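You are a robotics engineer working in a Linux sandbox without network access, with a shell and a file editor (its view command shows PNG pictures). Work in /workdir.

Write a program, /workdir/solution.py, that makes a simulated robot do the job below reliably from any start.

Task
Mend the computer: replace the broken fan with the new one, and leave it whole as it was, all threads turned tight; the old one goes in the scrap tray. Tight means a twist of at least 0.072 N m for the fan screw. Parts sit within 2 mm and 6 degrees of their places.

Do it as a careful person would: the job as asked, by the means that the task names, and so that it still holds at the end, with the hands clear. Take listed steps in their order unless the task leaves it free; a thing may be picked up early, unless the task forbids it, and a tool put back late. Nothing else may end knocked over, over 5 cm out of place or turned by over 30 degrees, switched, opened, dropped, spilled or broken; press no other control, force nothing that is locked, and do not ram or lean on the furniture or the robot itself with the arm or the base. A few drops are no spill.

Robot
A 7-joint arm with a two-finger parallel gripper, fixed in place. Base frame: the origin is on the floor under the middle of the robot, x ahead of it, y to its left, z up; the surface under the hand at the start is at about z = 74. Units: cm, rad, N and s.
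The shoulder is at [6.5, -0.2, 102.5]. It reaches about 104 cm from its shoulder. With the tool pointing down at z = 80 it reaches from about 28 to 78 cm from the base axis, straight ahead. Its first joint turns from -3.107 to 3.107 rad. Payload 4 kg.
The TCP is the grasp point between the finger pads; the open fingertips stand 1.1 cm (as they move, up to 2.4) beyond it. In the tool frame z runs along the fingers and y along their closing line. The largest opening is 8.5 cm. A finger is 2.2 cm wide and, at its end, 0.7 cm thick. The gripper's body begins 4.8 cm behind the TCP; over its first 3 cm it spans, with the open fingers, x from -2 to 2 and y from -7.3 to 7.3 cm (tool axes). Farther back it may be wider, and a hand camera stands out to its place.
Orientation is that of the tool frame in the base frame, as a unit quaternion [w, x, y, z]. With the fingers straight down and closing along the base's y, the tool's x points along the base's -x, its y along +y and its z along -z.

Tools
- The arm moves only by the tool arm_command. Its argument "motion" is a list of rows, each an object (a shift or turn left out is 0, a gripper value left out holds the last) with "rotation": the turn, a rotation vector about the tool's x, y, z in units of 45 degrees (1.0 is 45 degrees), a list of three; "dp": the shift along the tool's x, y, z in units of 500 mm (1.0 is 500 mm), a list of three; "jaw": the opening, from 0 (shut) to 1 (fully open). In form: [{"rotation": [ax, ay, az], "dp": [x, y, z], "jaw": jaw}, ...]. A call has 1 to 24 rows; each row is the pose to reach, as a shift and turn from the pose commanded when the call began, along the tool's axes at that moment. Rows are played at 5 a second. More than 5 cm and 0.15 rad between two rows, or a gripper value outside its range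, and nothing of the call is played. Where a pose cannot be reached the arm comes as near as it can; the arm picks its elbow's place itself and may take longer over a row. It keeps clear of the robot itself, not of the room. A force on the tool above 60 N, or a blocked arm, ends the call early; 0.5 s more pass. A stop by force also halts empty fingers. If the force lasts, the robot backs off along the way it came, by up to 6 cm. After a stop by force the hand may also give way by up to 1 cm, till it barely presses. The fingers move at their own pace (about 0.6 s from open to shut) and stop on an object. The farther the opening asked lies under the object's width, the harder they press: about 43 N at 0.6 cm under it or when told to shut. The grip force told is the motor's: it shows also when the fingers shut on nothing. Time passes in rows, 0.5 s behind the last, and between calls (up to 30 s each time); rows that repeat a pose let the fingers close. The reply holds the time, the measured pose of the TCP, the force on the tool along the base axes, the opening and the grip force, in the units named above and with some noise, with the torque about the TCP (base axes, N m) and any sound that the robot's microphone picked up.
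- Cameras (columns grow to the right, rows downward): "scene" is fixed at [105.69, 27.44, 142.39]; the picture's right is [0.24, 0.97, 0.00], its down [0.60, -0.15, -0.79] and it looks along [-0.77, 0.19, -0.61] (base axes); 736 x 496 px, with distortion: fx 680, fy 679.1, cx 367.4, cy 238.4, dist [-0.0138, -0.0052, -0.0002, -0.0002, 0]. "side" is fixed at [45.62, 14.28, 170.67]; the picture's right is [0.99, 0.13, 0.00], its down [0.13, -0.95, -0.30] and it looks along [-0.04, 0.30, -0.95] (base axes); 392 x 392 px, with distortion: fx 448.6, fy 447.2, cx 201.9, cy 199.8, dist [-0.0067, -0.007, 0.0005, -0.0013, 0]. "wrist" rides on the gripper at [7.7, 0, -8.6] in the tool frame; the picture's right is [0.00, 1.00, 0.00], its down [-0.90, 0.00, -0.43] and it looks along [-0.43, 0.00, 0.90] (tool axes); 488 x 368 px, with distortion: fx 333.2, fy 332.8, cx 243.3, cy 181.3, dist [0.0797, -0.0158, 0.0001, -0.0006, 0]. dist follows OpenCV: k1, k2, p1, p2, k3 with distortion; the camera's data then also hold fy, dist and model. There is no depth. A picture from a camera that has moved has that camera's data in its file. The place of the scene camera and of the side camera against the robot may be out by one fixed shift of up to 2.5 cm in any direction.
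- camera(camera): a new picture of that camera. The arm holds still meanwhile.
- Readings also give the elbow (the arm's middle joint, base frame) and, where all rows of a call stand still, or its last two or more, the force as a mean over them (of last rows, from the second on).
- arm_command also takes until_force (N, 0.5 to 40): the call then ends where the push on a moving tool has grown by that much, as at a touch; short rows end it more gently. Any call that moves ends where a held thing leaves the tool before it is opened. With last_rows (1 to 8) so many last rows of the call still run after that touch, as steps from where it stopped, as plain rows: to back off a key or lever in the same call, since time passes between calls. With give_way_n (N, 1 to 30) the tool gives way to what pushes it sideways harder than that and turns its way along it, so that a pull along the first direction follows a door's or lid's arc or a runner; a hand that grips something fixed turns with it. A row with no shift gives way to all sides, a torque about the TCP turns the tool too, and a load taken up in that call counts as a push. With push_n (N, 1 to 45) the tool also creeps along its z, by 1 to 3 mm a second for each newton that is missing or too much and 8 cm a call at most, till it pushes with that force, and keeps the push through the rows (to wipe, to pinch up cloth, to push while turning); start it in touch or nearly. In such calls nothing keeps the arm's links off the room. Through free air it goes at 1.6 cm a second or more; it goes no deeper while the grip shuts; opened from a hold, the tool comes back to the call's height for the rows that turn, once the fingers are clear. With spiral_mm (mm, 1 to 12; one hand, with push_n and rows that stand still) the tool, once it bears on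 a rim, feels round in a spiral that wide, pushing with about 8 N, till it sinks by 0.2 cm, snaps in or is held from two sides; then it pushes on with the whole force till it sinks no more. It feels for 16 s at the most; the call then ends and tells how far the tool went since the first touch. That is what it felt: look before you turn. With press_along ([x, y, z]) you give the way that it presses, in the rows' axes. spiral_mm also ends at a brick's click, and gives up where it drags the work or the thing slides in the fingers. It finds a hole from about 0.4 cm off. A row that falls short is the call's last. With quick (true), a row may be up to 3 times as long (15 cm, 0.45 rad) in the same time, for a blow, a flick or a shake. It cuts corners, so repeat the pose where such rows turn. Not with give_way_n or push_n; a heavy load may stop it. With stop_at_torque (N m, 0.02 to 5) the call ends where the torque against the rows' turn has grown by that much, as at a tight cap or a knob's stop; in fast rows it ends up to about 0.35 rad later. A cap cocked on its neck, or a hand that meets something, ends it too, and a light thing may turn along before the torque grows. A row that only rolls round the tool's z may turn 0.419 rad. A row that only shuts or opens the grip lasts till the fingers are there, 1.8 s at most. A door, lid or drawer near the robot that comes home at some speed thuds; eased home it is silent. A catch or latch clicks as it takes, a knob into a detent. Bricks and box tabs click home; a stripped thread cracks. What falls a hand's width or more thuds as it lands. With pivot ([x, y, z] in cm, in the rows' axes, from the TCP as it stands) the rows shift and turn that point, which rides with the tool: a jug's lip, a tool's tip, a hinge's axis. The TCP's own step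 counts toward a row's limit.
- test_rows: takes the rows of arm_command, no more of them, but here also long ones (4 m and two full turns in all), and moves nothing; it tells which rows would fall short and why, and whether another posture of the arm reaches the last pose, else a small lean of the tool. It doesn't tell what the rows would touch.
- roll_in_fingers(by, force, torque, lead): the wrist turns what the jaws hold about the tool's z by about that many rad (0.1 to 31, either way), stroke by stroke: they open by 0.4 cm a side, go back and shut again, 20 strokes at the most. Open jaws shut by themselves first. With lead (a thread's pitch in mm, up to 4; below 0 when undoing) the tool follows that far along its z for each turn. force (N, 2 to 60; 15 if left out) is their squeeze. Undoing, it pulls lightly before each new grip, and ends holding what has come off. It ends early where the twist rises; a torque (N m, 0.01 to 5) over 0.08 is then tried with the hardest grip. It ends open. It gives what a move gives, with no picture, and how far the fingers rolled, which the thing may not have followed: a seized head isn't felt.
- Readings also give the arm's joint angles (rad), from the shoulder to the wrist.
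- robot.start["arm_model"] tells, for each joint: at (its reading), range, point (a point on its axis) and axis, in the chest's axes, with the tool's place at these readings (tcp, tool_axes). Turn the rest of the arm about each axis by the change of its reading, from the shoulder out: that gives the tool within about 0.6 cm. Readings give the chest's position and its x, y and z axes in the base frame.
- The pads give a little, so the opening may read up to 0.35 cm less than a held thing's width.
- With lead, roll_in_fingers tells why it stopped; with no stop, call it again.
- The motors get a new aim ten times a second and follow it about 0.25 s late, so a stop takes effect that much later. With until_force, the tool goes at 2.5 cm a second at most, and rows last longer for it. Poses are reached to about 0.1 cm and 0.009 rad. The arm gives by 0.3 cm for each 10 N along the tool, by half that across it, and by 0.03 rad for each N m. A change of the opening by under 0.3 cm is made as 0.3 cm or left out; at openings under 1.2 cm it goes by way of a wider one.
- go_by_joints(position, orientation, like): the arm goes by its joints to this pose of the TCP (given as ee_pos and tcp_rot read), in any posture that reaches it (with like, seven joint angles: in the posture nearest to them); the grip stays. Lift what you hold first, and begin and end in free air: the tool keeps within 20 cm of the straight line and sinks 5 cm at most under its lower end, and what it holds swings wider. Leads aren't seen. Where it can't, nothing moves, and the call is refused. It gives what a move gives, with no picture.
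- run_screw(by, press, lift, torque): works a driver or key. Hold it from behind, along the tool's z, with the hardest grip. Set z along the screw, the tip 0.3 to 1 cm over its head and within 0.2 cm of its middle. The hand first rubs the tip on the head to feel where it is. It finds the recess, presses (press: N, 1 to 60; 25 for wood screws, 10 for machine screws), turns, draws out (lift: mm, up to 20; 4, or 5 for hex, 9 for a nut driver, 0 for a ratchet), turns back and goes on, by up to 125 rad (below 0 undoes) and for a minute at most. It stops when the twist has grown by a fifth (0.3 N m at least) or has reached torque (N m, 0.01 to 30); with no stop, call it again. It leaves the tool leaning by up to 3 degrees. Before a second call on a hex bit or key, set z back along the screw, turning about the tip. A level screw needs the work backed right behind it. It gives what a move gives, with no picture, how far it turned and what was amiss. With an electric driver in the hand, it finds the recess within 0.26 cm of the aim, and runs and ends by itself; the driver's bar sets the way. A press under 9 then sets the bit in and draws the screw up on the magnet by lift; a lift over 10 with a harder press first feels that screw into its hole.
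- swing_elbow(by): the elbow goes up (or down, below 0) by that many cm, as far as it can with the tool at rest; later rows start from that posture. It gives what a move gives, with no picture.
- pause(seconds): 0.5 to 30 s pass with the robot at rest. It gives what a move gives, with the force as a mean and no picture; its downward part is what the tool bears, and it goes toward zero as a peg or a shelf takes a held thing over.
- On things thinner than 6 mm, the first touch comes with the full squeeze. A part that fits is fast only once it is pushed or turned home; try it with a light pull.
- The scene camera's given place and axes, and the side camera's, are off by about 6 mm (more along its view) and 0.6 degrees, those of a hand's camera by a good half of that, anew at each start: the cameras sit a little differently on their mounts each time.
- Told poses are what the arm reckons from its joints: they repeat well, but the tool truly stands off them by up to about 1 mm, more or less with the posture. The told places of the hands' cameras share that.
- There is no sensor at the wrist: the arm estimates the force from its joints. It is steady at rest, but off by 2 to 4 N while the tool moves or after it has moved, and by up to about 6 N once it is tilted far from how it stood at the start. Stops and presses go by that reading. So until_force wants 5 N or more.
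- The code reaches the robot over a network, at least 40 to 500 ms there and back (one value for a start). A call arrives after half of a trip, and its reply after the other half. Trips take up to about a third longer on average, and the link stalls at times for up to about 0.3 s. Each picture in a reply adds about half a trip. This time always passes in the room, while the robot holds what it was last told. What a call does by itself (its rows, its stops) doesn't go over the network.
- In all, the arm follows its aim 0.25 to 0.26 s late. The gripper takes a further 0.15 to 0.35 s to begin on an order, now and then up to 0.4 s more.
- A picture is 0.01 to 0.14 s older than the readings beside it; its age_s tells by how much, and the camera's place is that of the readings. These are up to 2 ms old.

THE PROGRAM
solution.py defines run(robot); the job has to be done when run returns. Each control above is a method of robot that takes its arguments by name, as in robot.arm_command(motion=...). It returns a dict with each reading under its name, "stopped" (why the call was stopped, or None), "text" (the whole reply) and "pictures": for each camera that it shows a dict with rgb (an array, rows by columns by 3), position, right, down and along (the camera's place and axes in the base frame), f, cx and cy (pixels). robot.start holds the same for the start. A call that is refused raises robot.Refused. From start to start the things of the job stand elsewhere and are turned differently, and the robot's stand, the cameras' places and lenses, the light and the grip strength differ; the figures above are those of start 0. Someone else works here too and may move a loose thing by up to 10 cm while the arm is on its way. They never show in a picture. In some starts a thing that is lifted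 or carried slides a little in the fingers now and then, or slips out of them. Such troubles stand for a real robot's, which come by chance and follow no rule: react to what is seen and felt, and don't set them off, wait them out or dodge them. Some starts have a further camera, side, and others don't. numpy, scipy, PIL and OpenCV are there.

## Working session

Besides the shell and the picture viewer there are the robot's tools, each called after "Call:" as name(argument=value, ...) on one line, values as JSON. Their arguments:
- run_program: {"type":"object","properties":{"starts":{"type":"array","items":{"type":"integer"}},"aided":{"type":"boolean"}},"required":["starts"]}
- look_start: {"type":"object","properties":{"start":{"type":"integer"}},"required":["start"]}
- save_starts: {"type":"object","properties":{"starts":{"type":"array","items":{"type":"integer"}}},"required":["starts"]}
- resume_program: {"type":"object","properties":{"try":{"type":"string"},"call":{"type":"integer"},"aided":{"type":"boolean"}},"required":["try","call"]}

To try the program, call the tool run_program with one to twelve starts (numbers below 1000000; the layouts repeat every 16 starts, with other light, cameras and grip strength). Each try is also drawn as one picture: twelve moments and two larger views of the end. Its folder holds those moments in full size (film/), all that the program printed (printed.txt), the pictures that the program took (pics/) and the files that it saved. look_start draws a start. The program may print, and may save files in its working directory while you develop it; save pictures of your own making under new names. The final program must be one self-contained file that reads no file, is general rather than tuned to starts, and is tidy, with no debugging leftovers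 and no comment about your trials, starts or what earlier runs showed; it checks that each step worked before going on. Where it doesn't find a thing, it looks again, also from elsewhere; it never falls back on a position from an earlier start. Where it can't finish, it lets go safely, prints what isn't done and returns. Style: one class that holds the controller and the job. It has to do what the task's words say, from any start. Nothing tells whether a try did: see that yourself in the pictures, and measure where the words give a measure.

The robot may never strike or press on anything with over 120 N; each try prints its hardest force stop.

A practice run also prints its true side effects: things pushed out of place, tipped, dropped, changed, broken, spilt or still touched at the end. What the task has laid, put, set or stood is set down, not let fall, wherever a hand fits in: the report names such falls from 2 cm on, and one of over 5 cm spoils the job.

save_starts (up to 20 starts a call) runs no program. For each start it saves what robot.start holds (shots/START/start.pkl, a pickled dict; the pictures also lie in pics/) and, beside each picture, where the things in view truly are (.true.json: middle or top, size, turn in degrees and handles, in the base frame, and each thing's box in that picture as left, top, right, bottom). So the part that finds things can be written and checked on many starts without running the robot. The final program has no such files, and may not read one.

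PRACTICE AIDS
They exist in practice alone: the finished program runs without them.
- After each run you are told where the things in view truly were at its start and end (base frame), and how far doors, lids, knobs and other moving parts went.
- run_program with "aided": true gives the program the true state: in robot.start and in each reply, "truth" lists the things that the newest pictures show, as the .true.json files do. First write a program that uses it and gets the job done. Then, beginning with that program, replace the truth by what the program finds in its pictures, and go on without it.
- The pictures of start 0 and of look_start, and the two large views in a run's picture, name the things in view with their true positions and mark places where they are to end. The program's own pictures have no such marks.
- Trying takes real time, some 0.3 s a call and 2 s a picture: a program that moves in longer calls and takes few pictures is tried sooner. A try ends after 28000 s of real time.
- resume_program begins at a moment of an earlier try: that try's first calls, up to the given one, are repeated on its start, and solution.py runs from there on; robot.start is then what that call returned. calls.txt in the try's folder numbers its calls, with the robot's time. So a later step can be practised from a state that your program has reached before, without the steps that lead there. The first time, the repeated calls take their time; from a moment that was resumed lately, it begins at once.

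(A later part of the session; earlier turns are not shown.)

View /workdir/tmp/all_scene.png

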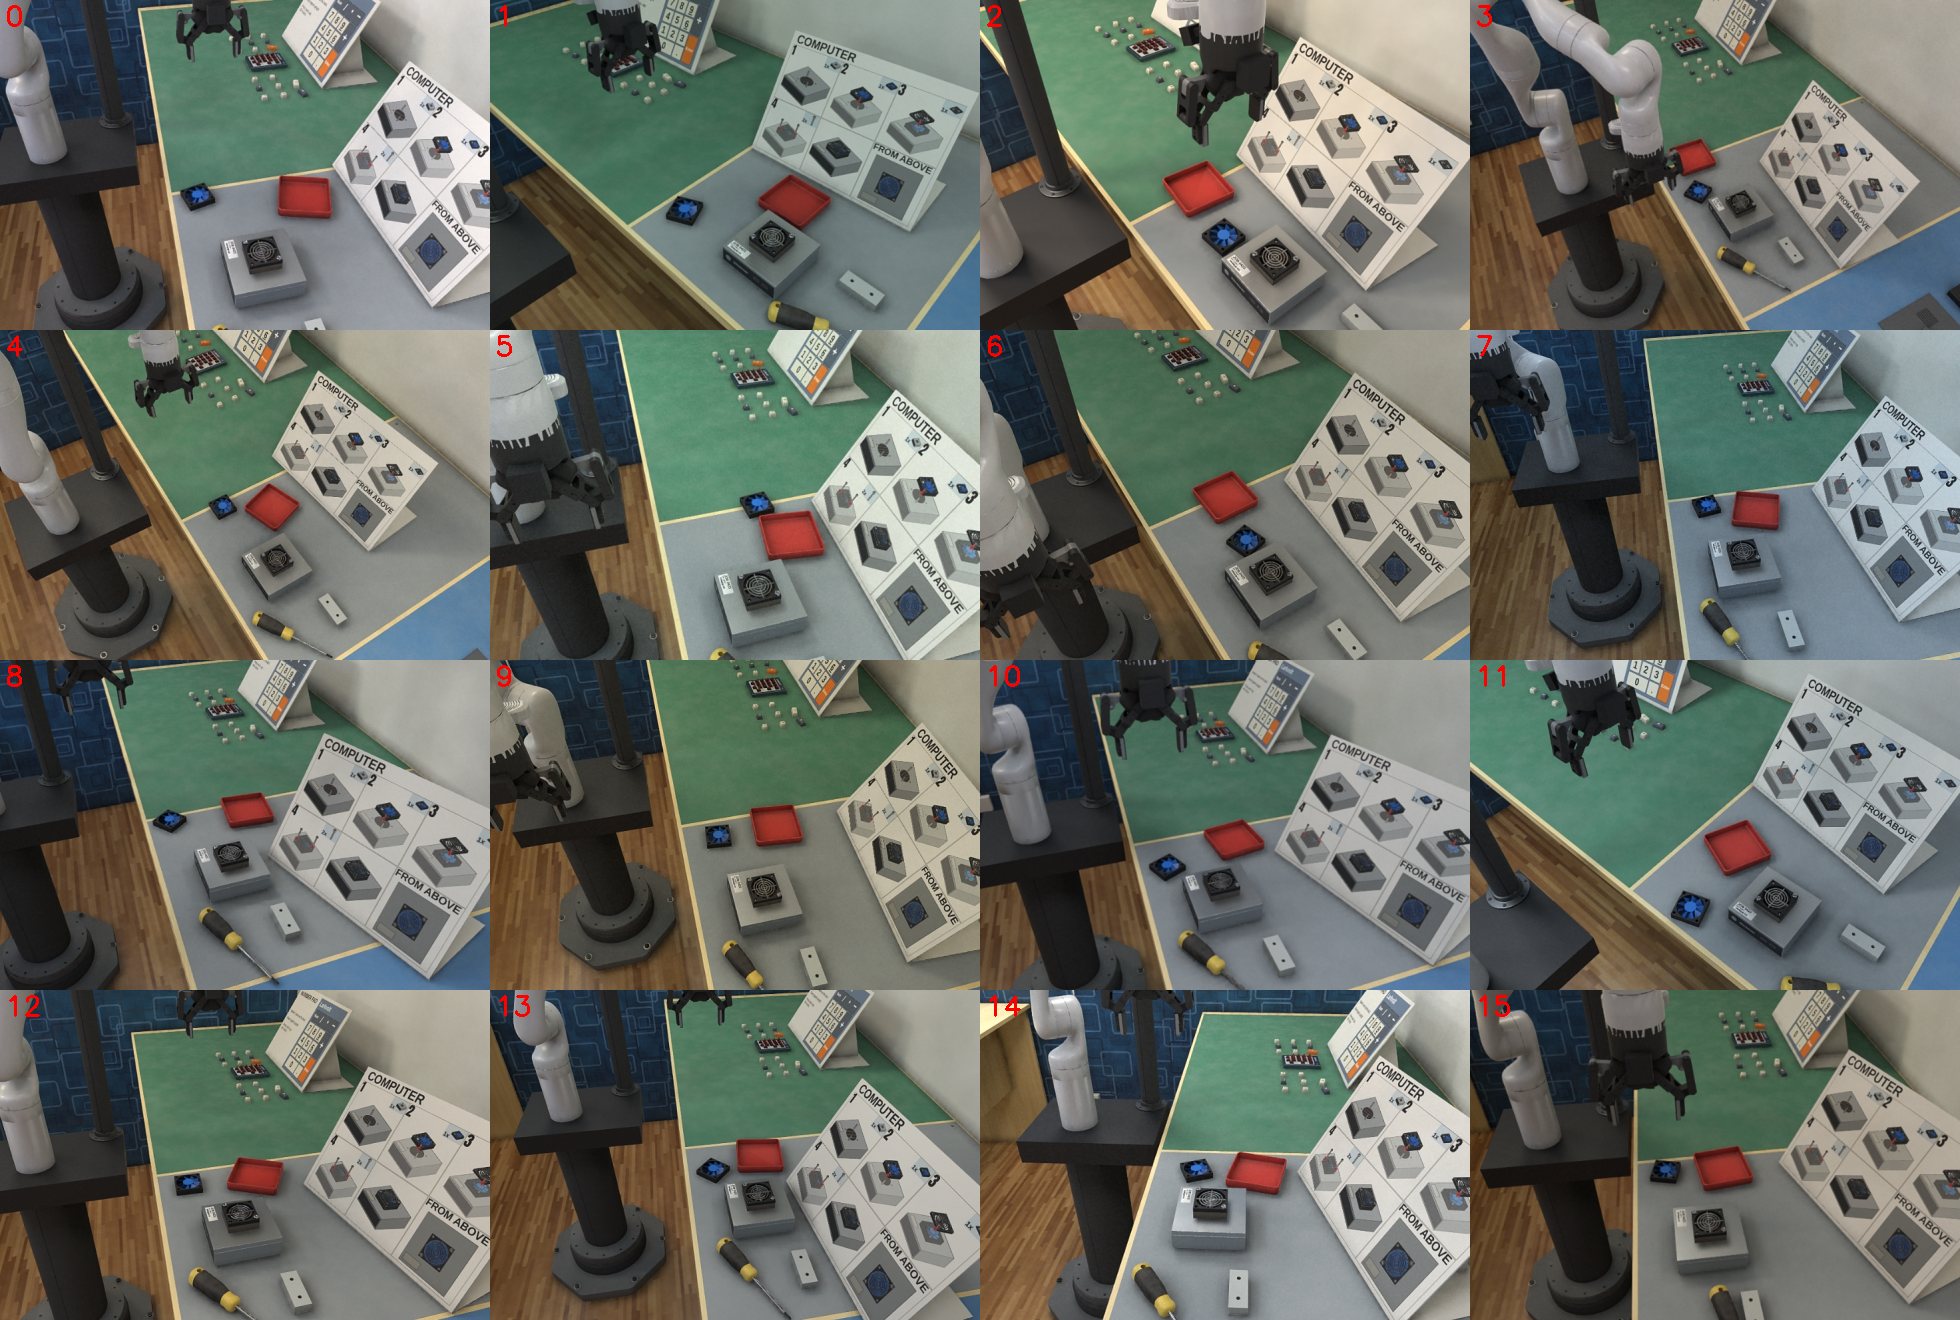

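View /workdir/tmp/all_side.png

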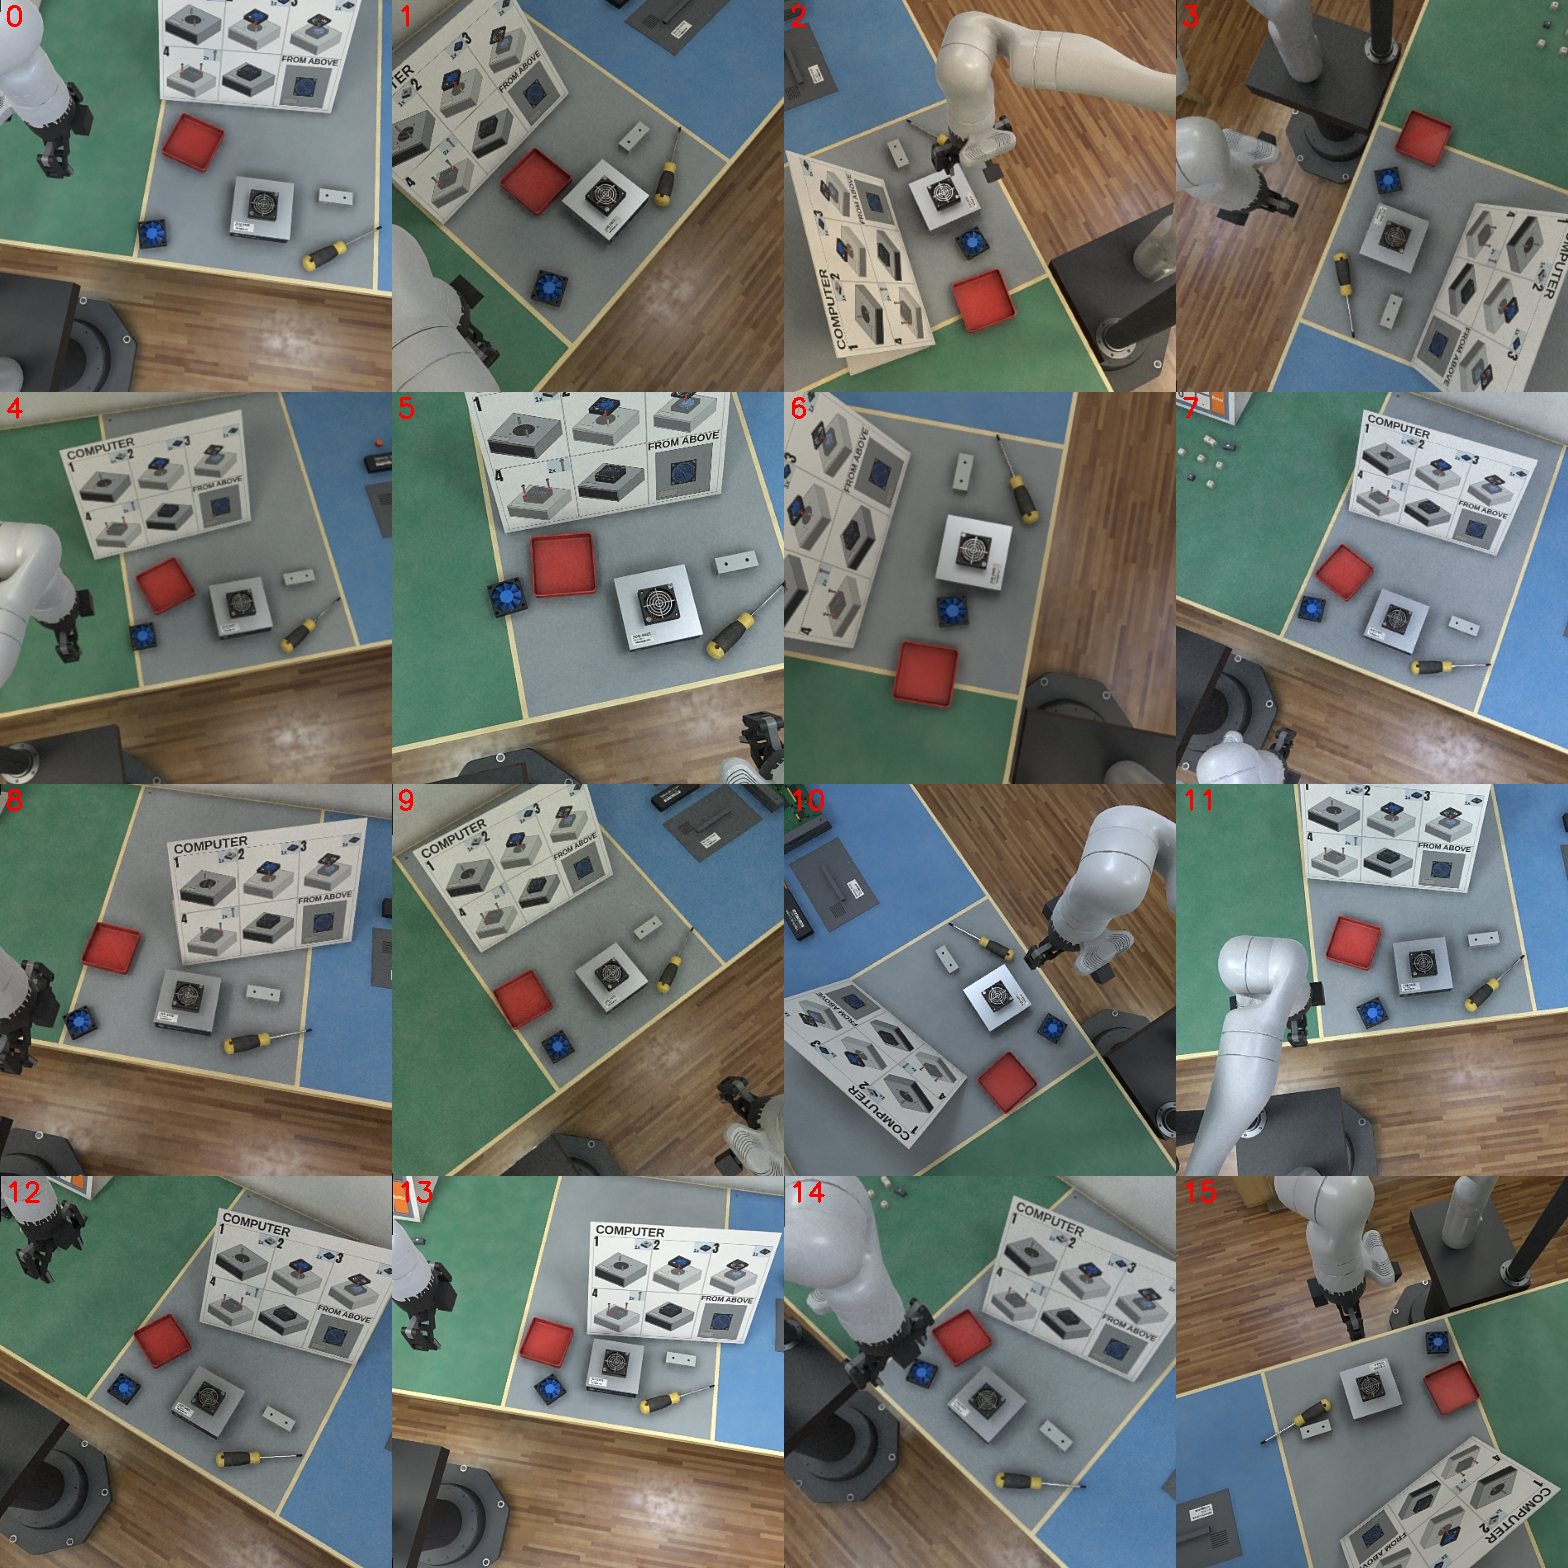

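```bash
mkdir -p /workdir/dev; cd /workdir; cat > dev/base.py <<'EOF'
import numpy as np, cv2, pickle, time
from scipy.spatial.transform import Rotation as Rot

def qR(q):
    return Rot.from_quat([q[1], q[2], q[3], q[0]]).as_matrix()
def Rq(R):
    x, y, z, w = Rot.from_matrix(R).as_quat()
    return [float(w), float(x), float(y), float(z)]
DOWN = np.array([[-1., 0, 0], [0, 1, 0], [0, 0, -1]])
def Rz(a): return Rot.from_euler('z', a).as_matrix()
def Rv(v): return Rot.from_rotvec(v).as_matrix()
def down(yaw): return Rz(yaw) @ DOWN

class Dev:
    def __init__(s, robot):
        s.r = robot
        s.last = robot.start
        s.n = 0
        s.sync()
    def sync(s):
        s.p = np.array(s.last['ee_pos'], float); s.R = qR(s.last['tcp_rot'])
    def note(s, tag, rep):
        s.last = rep
        print('==', tag, '|', rep['text'].replace('\n', ' ; '))
        return rep
    def rows(s, p, R, jaw, step, astep):
        d = s.R.T @ (np.asarray(p, float) - s.p)
        rv = Rot.from_matrix(s.R.T @ R).as_rotvec()
        n = max(1, int(np.ceil(max(np.linalg.norm(d) / step, np.linalg.norm(rv) / astep))))
        return d, rv, n
    def move(s, p=None, R=None, jaw=None, step=3.0, astep=0.12, hold=0, tag='move', **kw):
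        p = s.p.copy() if p is None else np.asarray(p, float)
        R = s.R.copy() if R is None else R
        while True:
            d, rv, n = s.rows(p, R, jaw, step, astep)
            k = min(n, 24 - hold)
            m = []
            for i in range(1, k + 1):
                row = {'dp': list(map(float, d * i / n / 50)), 'rotation': list(map(float, rv * i / n / (np.pi / 4)))}
                if jaw is not None: row['jaw'] = float(jaw)
                m.append(row)
            if k == n: m += [m[-1]] * hold
            rep = s.r.arm_command(motion=m, **kw)
            s.note(tag, rep)
            if rep['stopped']:
                s.sync(); return rep
            s.p = s.p + s.R @ d * k / n
            s.R = s.R @ Rv(rv * k / n)
            if k == n: return rep
    def shot(s, name, cam='wrist'):
        rep = s.r.camera(camera=cam)
        pickle.dump(rep, open(f'{name}.pkl', 'wb'))
        cv2.imwrite(f'{name}.png', rep['pictures'][cam]['rgb'][:, :, ::-1])
        return rep
    def look(s, name, target, dist, yaw=0., lean=None):
        """camera axis through the target at that distance; lean: tool's tilt about its y"""
        R = down(yaw) if lean is None else down(yaw) @ Rv([0, lean, 0])
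        along = R @ np.array([-0.43, 0, 0.903])
        p = np.asarray(target) - along * dist - R @ np.array([7.7, 0, -8.6])
        s.move(p, R, tag=name)
        return s.shot(name)
EOF
cat > dev/e1.py <<'EOF'
def run(robot):
    d = Dev(robot)
    print(robot.start.get('truth'))
    d.move([45, 40, 104])
    d.look('over', [58, 42, 74], 42, 0.5, lean=0.44)
    d.look('pc_a', [55, 42.9, 80], 22, 0.0)
    d.look('pc_b', [55, 42.9, 80], 14, 0.0)
    d.look('pc_top', [55, 42.9, 80], 16, 0.0, lean=0.44)
    d.look('pc_c', [55, 42.9, 80], 15, 0.8, lean=-0.4)
    d.look('pc_d', [55, 42.9, 80], 15, 0.0, lean=-0.6)
    d.move(d.p + [0, 0, 10])
    d.look('blk', [72, 42, 75], 22, 0.0)
    d.look('blk2', [72, 42, 75], 16, 0.0)
    d.move(d.p + [0, 0, 10])
    d.look('drv', [70, 31, 75], 26, 0.0)
    d.look('drv2', [66, 29, 75], 18, 0.0)
    d.look('drv3', [77, 35, 75], 17, 0.0)
    d.move(d.p + [0, 0, 15])
    d.look('fan0', [31.6, 34.4, 75], 30, 0.0)
    d.look('fan', [31.6, 34.4, 75], 15, 0.0)
    d.look('fan2', [31.6, 34.4, 75], 16, 0.0, lean=0.44)
    d.move(d.p + [0, 0, 15])
    d.move([48, 48, 100], down(1.5))
    d.look('leaf', [50, 72, 86], 32, 1.5, lean=-0.5)
    print(d.last.keys())
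    print(d.last.get('truth'))
EOF
cat dev/base.py dev/e1.py > solution.py
```

```text
(no output)
```

Call:
run_program(starts=[0], aided=true)

```text
start 0: the program ran to its end; ended at 43 s after 36 calls; force stops 1, the hardest at 69 N; side effects: none; picture: runs/002_start0/film.png
truly, at the start (base frame, cm): new fan middle [31.6, 34.4, 74.7], turned -76.0 degrees; finger guard middle [55.0, 42.9, 80.3], turned 0.0 degrees; fan screw middle [52.6, 40.4, 79.5], turned 0.0 degrees; fan screw middle [57.5, 45.3, 79.5], turned 0.0 degrees; broken fan middle [55.0, 42.9, 79.1], turned 0.0 degrees; scrap tray top [37.5, 57.7, 74.4], turned -18.0 degrees; scrap tray middle [37.5, 57.7, 75.1], turned -18.0 degrees; mini computer middle [55.0, 42.9, 77.2], turned 0.0 degrees
truly, at the end (base frame, cm): new fan middle [32.5, 34.0, 74.7], turned -74.0 degrees; finger guard middle [55.0, 42.9, 80.3], turned 0.0 degrees; fan screw middle [52.6, 40.4, 79.5], turned 0.0 degrees; fan screw middle [57.5, 45.3, 79.5], turned 0.0 degrees; broken fan middle [55.0, 42.9, 79.1], turned 0.0 degrees; scrap tray top [37.5, 57.7, 74.4], turned -18.0 degrees; mini computer middle [55.0, 42.9, 77.2], turned 0.0 degrees; scrap tray middle [37.5, 57.7, 75.1], turned -18.0 degrees; leaflet middle [48.2, 79.1, 87.3], turned 2.0 degrees; yellow cross screwdriver middle [74.0, 37.5, 75.5], turned 34.0 degrees
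ngles: [0.538, 1.246, -1.868, 0.747, 1.508, 2.049, 3.06] ; elbow: [40.8, 19.2, 116.48] ; out of reach, approached as far as the arm can: row 12 (row 12: joint 6, 7 at its end (1 is at the shoulder); short by 1.5 cm and 0.122 rad) ; joints allow a turn about the tool's z of: [6.109, 0.0] ; chest position: [0.01, -0.01, 102.5] ; chest axes: [[1.0, 0.0, 0.0], [0.0, 1.0, 0.0], [0.0, 0.0, 1.0]] ; stops so far: 1, the hardest at 69 N
== leaf | time: 42.7 ; ee_pos: [48.65, 54.24, 100.07] ; tcp_rot: [0.172, -0.577, 0.784, 0.15] ; contact_force: [0.6, 0.6, 1.3] ; moment: [-0.1, 0.05, -0.13] ; finger_gap: 8.53 ; finger_force: 0.2 ; joint angles: [0.339, 1.279, -1.874, 1.108, 1.506, 1.51, 2.901] ; elbow: [44.28, 12.01, 115.09] ; joints allow a turn about the tool's z of: [6.283, 0.0] ; chest position: [0.01, -0.01, 102.5] ; chest axes: [[1.0, 0.0, 0.0], [0.0, 1.0, 0.0], [0.0, 0.0, 1.0]] ; stops so far: 1, the hardest at 69 N
dict_keys(['stopped', 'text', 'time', 'ee_pos', 'tcp_rot', 'contact_force', 'moment', 'finger_gap', 'finger_force', 'joint angles', 'elbow', "joints allow a turn about the tool's z of", 'chest position', 'chest axes', 'stops so far', 'truth', 'pictures'])
[{'name': 'new fan', 'centre': [32.5, 34.0, 74.7], 'size': [6.0, 6.0, 1.5], 'yaw': -74.0, 'tilt': 0, 'foot_top_z': [74.0, 75.5]}, {'name': 'finger guard', 'centre': [55.0, 42.9, 80.3], 'size': [6.0, 6.0, 0.8], 'yaw': 0.0, 'tilt': 0, 'foot_top_z': [79.9, 80.7]}, {'name': 'fan screw', 'centre': [52.6, 40.4, 79.5], 'size': [0.9, 0.9, 3.1], 'yaw': 0.0, 'tilt': 0, 'foot_top_z': [78.0, 81.1]}, {'name': 'fan screw', 'centre': [57.5, 45.3, 79.5], 'size': [0.9, 0.9, 3.1], 'yaw': 0.0, 'tilt': 0, 'foot_top_z': [78.0, 81.1]}, {'name': 'broken fan', 'centre': [55.0, 42.9, 79.1], 'size': [6.0, 6.0, 1.5], 'yaw': 0.0, 'tilt':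 0, 'foot_top_z': [78.4, 79.9]}, {'name': 'scrap tray', 'top': [37.5, 57.7, 74.4], 'size': [10.6, 10.6], 'yaw': -18.0}, {'name': 'mini computer', 'centre': [55.0, 42.9, 77.2], 'size': [13.0, 13.0, 6.5], 'yaw': 0.0, 'tilt': 0, 'foot_top_z': [74.0, 80.5]}, {'name': 'scrap tray', 'centre': [37.5, 57.7, 75.1], 'size': [11.5, 11.5, 2.2], 'yaw': -18.0, 'tilt': 0, 'foot_top_z': [74.0, 76.2]}, {'name': 'leaflet', 'centre': [48.2, 79.1, 87.3], 'size': [42.0, 19.3, 26.5], 'yaw': 2.0, 'tilt': 0, 'foot_top_z': [74.0, 100.5]}, {'name': 'yellow cross screwdriver', 'centre': [74.0, 37.5, 75.5], 'size': [20.4, 3.4, 3.1], 'yaw': 34.0, 'tilt': 0, 'foot_top_z': [74.0, 77.1], 'handles': [[69.4, 34.3, 75.5]]}]
```

```bash
cd /workdir/runs/002_start0; ls . pics film; cut -c1-420 printed.txt | sed -e 's/chest position.*//' | tail -n +2 | head -40; cat calls.txt | cut -c1-200 | head -10
```

```text
.:
blk.pkl
blk.png
blk2.pkl
blk2.png
calls.txt
drv.pkl
drv.png
drv2.pkl
drv2.png
drv3.pkl
drv3.png
fan.pkl
fan.png
fan0.pkl
fan0.png
fan2.pkl
fan2.png
film
film.png
leaf.pkl
leaf.png
over.pkl
over.png
pc_a.pkl
pc_a.png
pc_b.pkl
pc_b.png
pc_c.pkl
pc_c.png
pc_d.pkl
pc_d.png
pc_top.pkl
pc_top.png
pics
printed.txt
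solution.py

film:
00_0s.png
01_6s.png
02_6s.png
03_12s.png
04_18s.png
05_23s.png
06_23s.png
07_31s.png
08_37s.png
09_43s.png
10_43s.png
11_43s.png

pics:
000_scene.json
000_scene.png
000_side.json
000_side.png
000_wrist.json
000_wrist.png
003_wrist.json
003_wrist.png
006_wrist.json
006_wrist.png
008_wrist.json
008_wrist.png
010_wrist.json
010_wrist.png
013_wrist.json
013_wrist.png
015_wrist.json
015_wrist.png
019_wrist.json
019_wrist.png
021_wrist.json
021_wrist.png
024_wrist.json
024_wrist.png
027_wrist.json
027_wrist.png
029_wrist.json
029_wrist.png
033_wrist.json
033_wrist.png
035_wrist.json
035_wrist.png
037_wrist.json
037_wrist.png
043_wrist.json
043_wrist.png
== move | time: 2.5 ; ee_pos: [44.99, 39.98, 103.99] ; tcp_rot: [-0.001, 0.0, 1.0, 0.0] ; contact_force: [0.7, -0.9, 1.6] ; moment: [-0.09, -0.16, -0.21] ; finger_gap: 8.53 ; finger_force: 0.0 ; joint angles: [0.812, 0.621, 0.037, 1.007, -0.023, 1.517, 2.361] ; elbow: [23.21, 17.41, 136.71] ; joints allow a turn about the tool's z of: [5.934, -0.873] ; 
== over | time: 4.1 ; ee_pos: [50.87, 41.2, 104.29] ; tcp_rot: [-0.079, -0.09, 0.993, -0.019] ; contact_force: [0.5, -1.2, 1.6] ; moment: [0.12, 0.01, -0.22] ; finger_gap: 8.53 ; finger_force: 0.1 ; joint angles: [0.709, 1.019, -0.01, 0.218, -0.058, 2.054, 2.583] ; elbow: [33.59, 22.9, 124.5] ; out of reach, approached as far as the arm can: row 3 (row 3: joint 6 at its end (1 is at the shoulder); short by 2.1 cm and
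== pc_a | time: 6.3 ; ee_pos: [47.54, 43.28, 89.27] ; tcp_rot: [0.136, 0.153, 0.978, 0.036] ; contact_force: [2.3, 0.5, 1.6] ; moment: [-0.03, 0.48, -0.14] ; finger_gap: 8.53 ; finger_force: 0.2 ; joint angles: [0.983, 0.686, 0.127, 1.422, 0.159, 0.841, 1.847] ; elbow: [21.31, 21.9, 134.99] ; joints allow a turn about the tool's z of: [5.76, -1.745] ; 
== pc_b | time: 7.7 ; ee_pos: [52.64, 42.49, 83.1] ; tcp_rot: [0.135, 0.152, 0.978, 0.035] ; contact_force: [0.0, 0.8, 1.5] ; moment: [-0.07, 0.04, -0.17] ; finger_gap: 8.53 ; finger_force: 0.1 ; joint angles: [0.883, 0.824, 0.103, 1.368, 0.161, 0.747, 1.906] ; elbow: [26.01, 23.51, 131.0] ; joints allow a turn about the tool's z of: [5.76, -1.745] ; 
== pc_top | time: 9.3 ; ee_pos: [53.91, 41.97, 84.42] ; tcp_rot: [-0.083, 0.143, 0.984, 0.069] ; contact_force: [1.0, -1.2, 2.7] ; moment: [-0.04, 0.05, -0.07] ; finger_gap: 8.53 ; finger_force: 0.1 ; joint angles: [0.543, 0.984, -0.176, 0.963, -0.072, 1.22, 2.236] ; elbow: [36.22, 17.61, 125.79] ; joints allow a turn about the tool's z of: [5.76, -1.222] ; 
== pc_c | time: 11.9 ; ee_pos: [50.19, 42.68, 83.45] ; tcp_rot: [0.327, -0.237, 0.914, 0.03] ; contact_force: [0.5, 0.6, -0.2] ; moment: [0.09, 0.29, -0.39] ; finger_gap: 8.53 ; finger_force: 0.0 ; joint angles: [1.307, 0.77, 0.548, 1.868, 0.599, 0.03, 2.054] ; elbow: [14.3, 28.28, 132.5] ; joints allow a turn about the tool's z of: [6.283, -1.745] ; 
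== pc_d | time: 14.0 ; ee_pos: [49.35, 43.54, 82.96] ; tcp_rot: [0.416, 0.158, 0.895, -0.01] ; contact_force: [1.4, 2.1, -1.0] ; moment: [-0.28, 0.12, -0.38] ; finger_gap: 8.53 ; finger_force: 0.0 ; joint angles: [1.684, 1.11, 0.937, 1.6, 0.082, 0.496, 1.508] ; elbow: [2.51, 37.79, 120.8] ; joints allow a turn about the tool's z of: [5.411, -2.269] ; 
== move | time: 15.4 ; ee_pos: [46.48, 43.24, 92.64] ; tcp_rot: [0.416, 0.156, 0.896, -0.01] ; contact_force: [1.4, 4.2, -0.2] ; moment: [-0.46, 0.13, -0.59] ; finger_gap: 8.53 ; finger_force: 0.0 ; joint angles: [1.77, 0.909, 0.986, 1.616, 0.171, 0.651, 1.55] ; elbow: [0.21, 32.99, 127.9] ; joints allow a turn about the tool's z of: [1.745, -2.094] ; 
== blk | time: 17.5 ; ee_pos: [64.24, 37.36, 88.61] ; tcp_rot: [0.136, 0.154, 0.978, 0.036] ; contact_force: [2.4, 0.8, 2.4] ; moment: [-0.34, 0.46, -0.26] ; finger_gap: 8.53 ; finger_force: 0.0 ; joint angles: [0.782, 0.883, 0.339, 1.07, -0.155, 0.969, 2.306] ; elbow: [29.59, 22.59, 129.0] ; joints allow a turn about the tool's z of: [5.76, -1.222] ; 
== blk2 | time: 18.8 ; ee_pos: [68.11, 36.78, 84.03] ; tcp_rot: [0.135, 0.154, 0.978, 0.036] ; contact_force: [1.2, 1.7, 2.2] ; moment: [-0.25, 0.19, -0.25] ; finger_gap: 8.53 ; finger_force: 0.0 ; joint angles: [0.721, 1.004, 0.335, 0.965, -0.194, 0.951, 2.353] ; elbow: [33.11, 22.99, 124.89] ; joints allow a turn about the tool's z of: [5.76, -1.047] ; 
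== move | time: 20.4 ; ee_pos: [65.26, 36.47, 93.6] ; tcp_rot: [0.135, 0.154, 0.978, 0.036] ; contact_force: [1.4, 0.3, 0.8] ; moment: [-0.03, 0.1, -0.17] ; finger_gap: 8.53 ; finger_force: 0.0 ; joint angles: [0.761, 0.852, 0.365, 0.972, -0.173, 1.1, 2.34] ; elbow: [29.39, 21.5, 130.01] ; joints allow a turn about the tool's z of: [5.76, -1.047] ; 
== drv | time: 22.1 ; ee_pos: [56.59, 27.97, 89.84] ; tcp_rot: [0.136, 0.153, 0.978, 0.037] ; contact_force: [3.1, 1.3, 2.2] ; moment: [-0.24, 0.61, -0.09] ; finger_gap: 8.53 ; finger_force: 0.1 ; joint angles: [0.782, 0.614, 0.342, 1.569, -0.126, 0.728, 2.388] ; elbow: [23.71, 16.79, 136.72] ; joints allow a turn about the tool's z of: [6.109, -1.571] ; 
== drv2 | time: 23.3 ; ee_pos: [57.53, 26.44, 82.55] ; tcp_rot: [0.135, 0.154, 0.978, 0.036] ; contact_force: [1.0, 0.3, 0.5] ; moment: [-0.03, 0.24, -0.17] ; finger_gap: 8.53 ; finger_force: 0.1 ; joint angles: [0.719, 0.723, 0.3, 1.641, -0.166, 0.546, 2.443] ; elbow: [27.39, 18.0, 133.91] ; joints allow a turn about the tool's z of: [6.283, -1.571] ; 
== drv3 | time: 24.9 ; ee_pos: [70.02, 28.67, 85.27] ; tcp_rot: [0.134, 0.154, 0.978, 0.036] ; contact_force: [2.7, 0.8, 0.0] ; moment: [-0.1, 0.33, -0.08] ; finger_gap: 8.53 ; finger_force: 0.0 ; joint angles: [0.588, 0.927, 0.286, 1.082, -0.176, 0.894, 2.478] ; elbow: [34.39, 18.19, 127.6] ; joints allow a turn about the tool's z of: [5.934, -1.047] ; 
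== move | time: 26.6 ; ee_pos: [65.86, 28.27, 99.67] ; tcp_rot: [0.136, 0.153, 0.978, 0.037] ; contact_force: [1.0, -0.8, -1.0] ; moment: [-0.05, 0.13, -0.2] ; finger_gap: 8.53 ; finger_force: 0.2 ; joint angles: [0.635, 0.707, 0.318, 1.045, -0.133, 1.145, 2.452] ; elbow: [28.49, 15.79, 134.29] ; joints allow a turn about the tool's z of: [5.934, -0.698] ; 
== fan0 | time: 30.8 ; ee_pos: [19.82, 43.56, 83.53] ; tcp_rot: [0.136, 0.154, 0.978, 0.036] ; contact_force: [0.1, 1.2, -0.7] ; moment: [-0.01, -0.04, -0.16] ; finger_gap: 8.53 ; finger_force: 0.0 ; joint angles: [1.761, 0.609, 0.457, 1.888, 0.026, 0.611, 1.421] ; elbow: [2.01, 24.02, 136.8] ; joints allow a turn about the tool's z of: [1.222, -2.618] ; 
== fan | time: 33.1 ; ee_pos: [26.52, 42.04, 75.47] ; tcp_rot: [0.114, 0.155, 0.981, 0.01] ; contact_force: [-0.6, -0.3, 5.1] ; moment: [-0.26, -0.1, -0.15] ; finger_gap: 8.61 ; finger_force: 2.2 ; joint angles: [1.48, 0.777, 0.326, 1.871, -0.01, 0.463, 1.588] ; elbow: [9.19, 29.52, 132.3] ; joints allow a turn about the tool's z of: [2.967, -2.443] ; 
== fan2 | time: 35.1 ; ee_pos: [34.78, 34.28, 80.11] ; tcp_rot: [-0.213, 0.0, 0.977, 0.008] ; contact_force: [0.2, -1.5, -0.1] ; moment: [0.06, -0.14, -0.08] ; finger_gap: 8.53 ; finger_force: 0.0 ; joint angles: [0.552, 0.86, -0.22, 1.506, -0.141, 1.108, 2.501] ; elbow: [33.4, 16.2, 130.0] ; joints allow a turn about the tool's z of: [6.283, -1.571] ; 
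== move | time: 37.1 ; ee_pos: [34.62, 34.14, 95.07] ; tcp_rot: [-0.213, -0.004, 0.977, 0.007] ; contact_force: [-0.3, -0.7, 2.2] ; moment: [-0.07, -0.1, -0.09] ; finger_gap: 8.53 ; finger_force: 0.1 ; joint angles: [0.541, 0.653, -0.246, 1.361, -0.154, 1.452, 2.431] ; elbow: [28.11, 12.64, 136.01] ; joints allow a turn about the tool's z of: [6.283, -1.571] ; 
== move | time: 41.0 ; ee_pos: [45.69, 45.62, 99.45] ; tcp_rot: [-0.03, -0.596, 0.803, 0.002] ; contact_force: [0.2, 0.8, 1.5] ; moment: [-0.12, 0.03, -0.28] ; finger_gap: 8.53 ; finger_force: 0.0 ; joint angles: [0.538, 1.246, -1.868, 0.747, 1.508, 2.049, 3.06] ; elbow: [40.8, 19.2, 116.48] ; out of reach, approached as far as the arm can: row 12 (row 12: joint 6, 7 at its end (1 is at the shoulder); short by 1.5 cm
== leaf | time: 42.7 ; ee_pos: [48.65, 54.24, 100.07] ; tcp_rot: [0.172, -0.577, 0.784, 0.15] ; contact_force: [0.6, 0.6, 1.3] ; moment: [-0.1, 0.05, -0.13] ; finger_gap: 8.53 ; finger_force: 0.2 ; joint angles: [0.339, 1.279, -1.874, 1.108, 1.506, 1.51, 2.901] ; elbow: [44.28, 12.01, 115.09] ; joints allow a turn about the tool's z of: [6.283, 0.0] ; 
dict_keys(['stopped', 'text', 'time', 'ee_pos', 'tcp_rot', 'contact_force', 'moment', 'finger_gap', 'finger_force', 'joint angles', 'elbow', "joints allow a turn about the tool's z of", '
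[{'name': 'new fan', 'centre': [32.5, 34.0, 74.7], 'size': [6.0, 6.0, 1.5], 'yaw': -74.0, 'tilt': 0, 'foot_top_z': [74.0, 75.5]}, {'name': 'finger guard', 'centre': [55.0, 42.9, 80.3], 'size': [6.0, 6.0, 0.8], 'yaw': 0.0, 'tilt': 0, 'foot_top_z': [79.9, 80.7]}, {'name': 'fan screw', 'centre': [52.6, 40.4, 79.5], 'size': [0.9, 0.9, 3.1], 'yaw': 0.0, 'tilt': 0, 'foot_top_z': [78.0, 81.1]}, {'name': 'fan screw', 'centre
1 2.5 s arm_command
2 4.1 s arm_command
3 4.2 s camera
4 6.3 s arm_command
5 6.4 s camera
6 7.7 s arm_command
7 7.8 s camera
8 9.3 s arm_command
9 9.3 s camera
10 11.9 s arm_command
```

View /workdir/runs/002_start0/film.png

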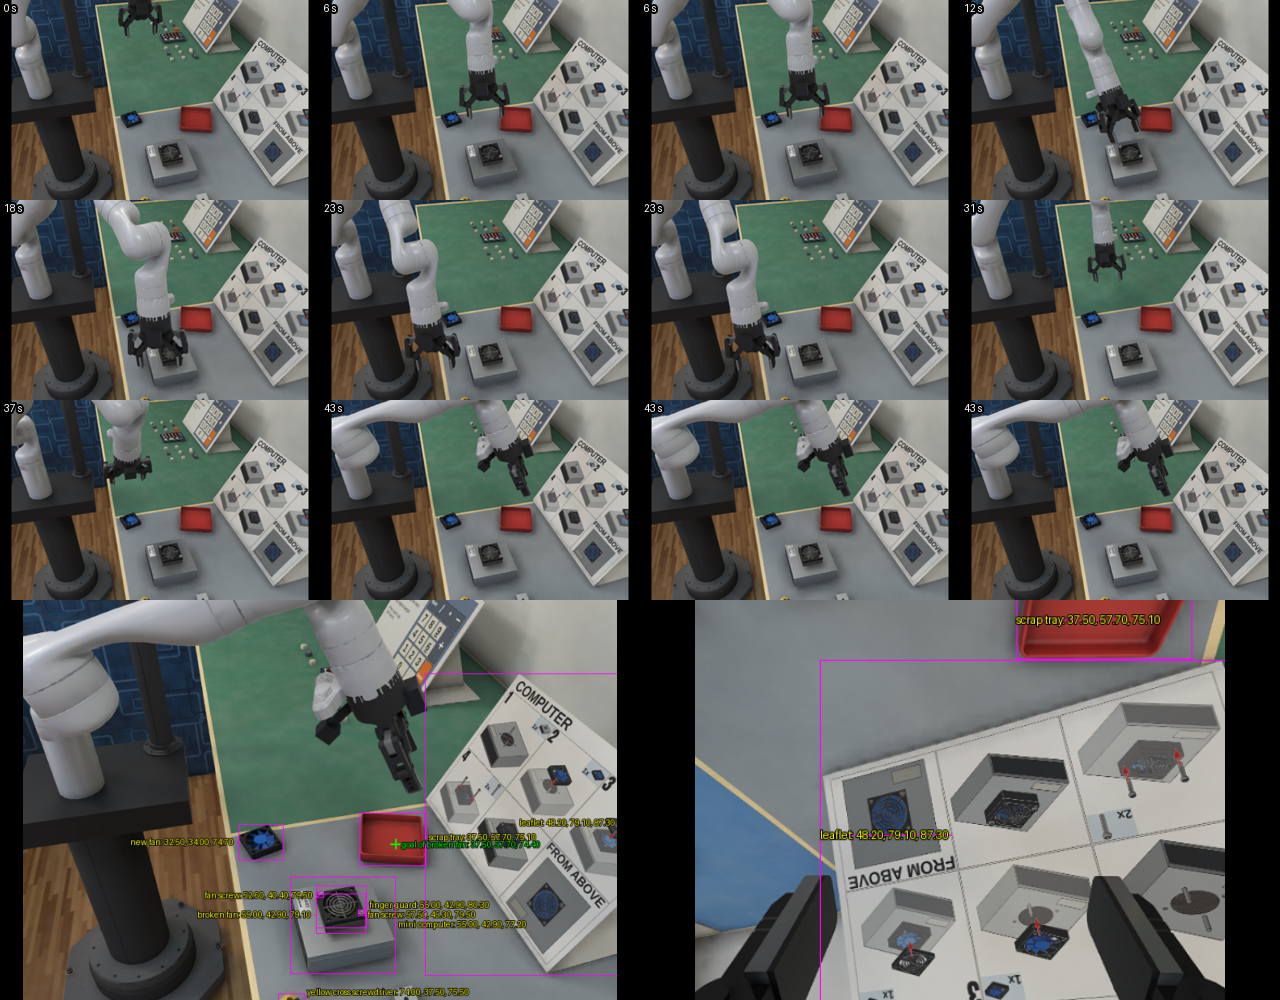

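```bash
cd /workdir; cat > dev/sheet.py <<'EOF'
import sys, cv2, numpy as np, os
out=sys.argv[1]; cols=int(sys.argv[2]); sc=float(sys.argv[3])
ims=[]
for f in sys.argv[4:]:
    im=cv2.imread(f); im=cv2.resize(im,None,fx=sc,fy=sc,interpolation=cv2.INTER_CUBIC if sc>1 else cv2.INTER_AREA)
    cv2.putText(im,'/'.join(f.split('/')[-2:])[-28:],(5,16),0,0.5,(0,0,255),1); ims.append(im)
h=max(i.shape[0] for i in ims); w=max(i.shape[1] for i in ims)
ims=[cv2.copyMakeBorder(i,0,h-i.shape[0],0,w-i.shape[1],0) for i in ims]
while len(ims)%cols: ims.append(np.zeros_like(ims[0]))
cv2.imwrite(out,np.vstack([np.hstack(ims[i:i+cols]) for i in range(0,len(ims),cols)]))
EOF
cd runs/002_start0; python3 ../../dev/sheet.py ../../tmp/a.png 2 2 pc_b.png pc_top.png pc_c.png pc_d.png;  python3 ../../dev/sheet.py ../../tmp/b.png 2 2 blk2.png drv.png fan2.png leaf.png
```

```text
(no output)
```

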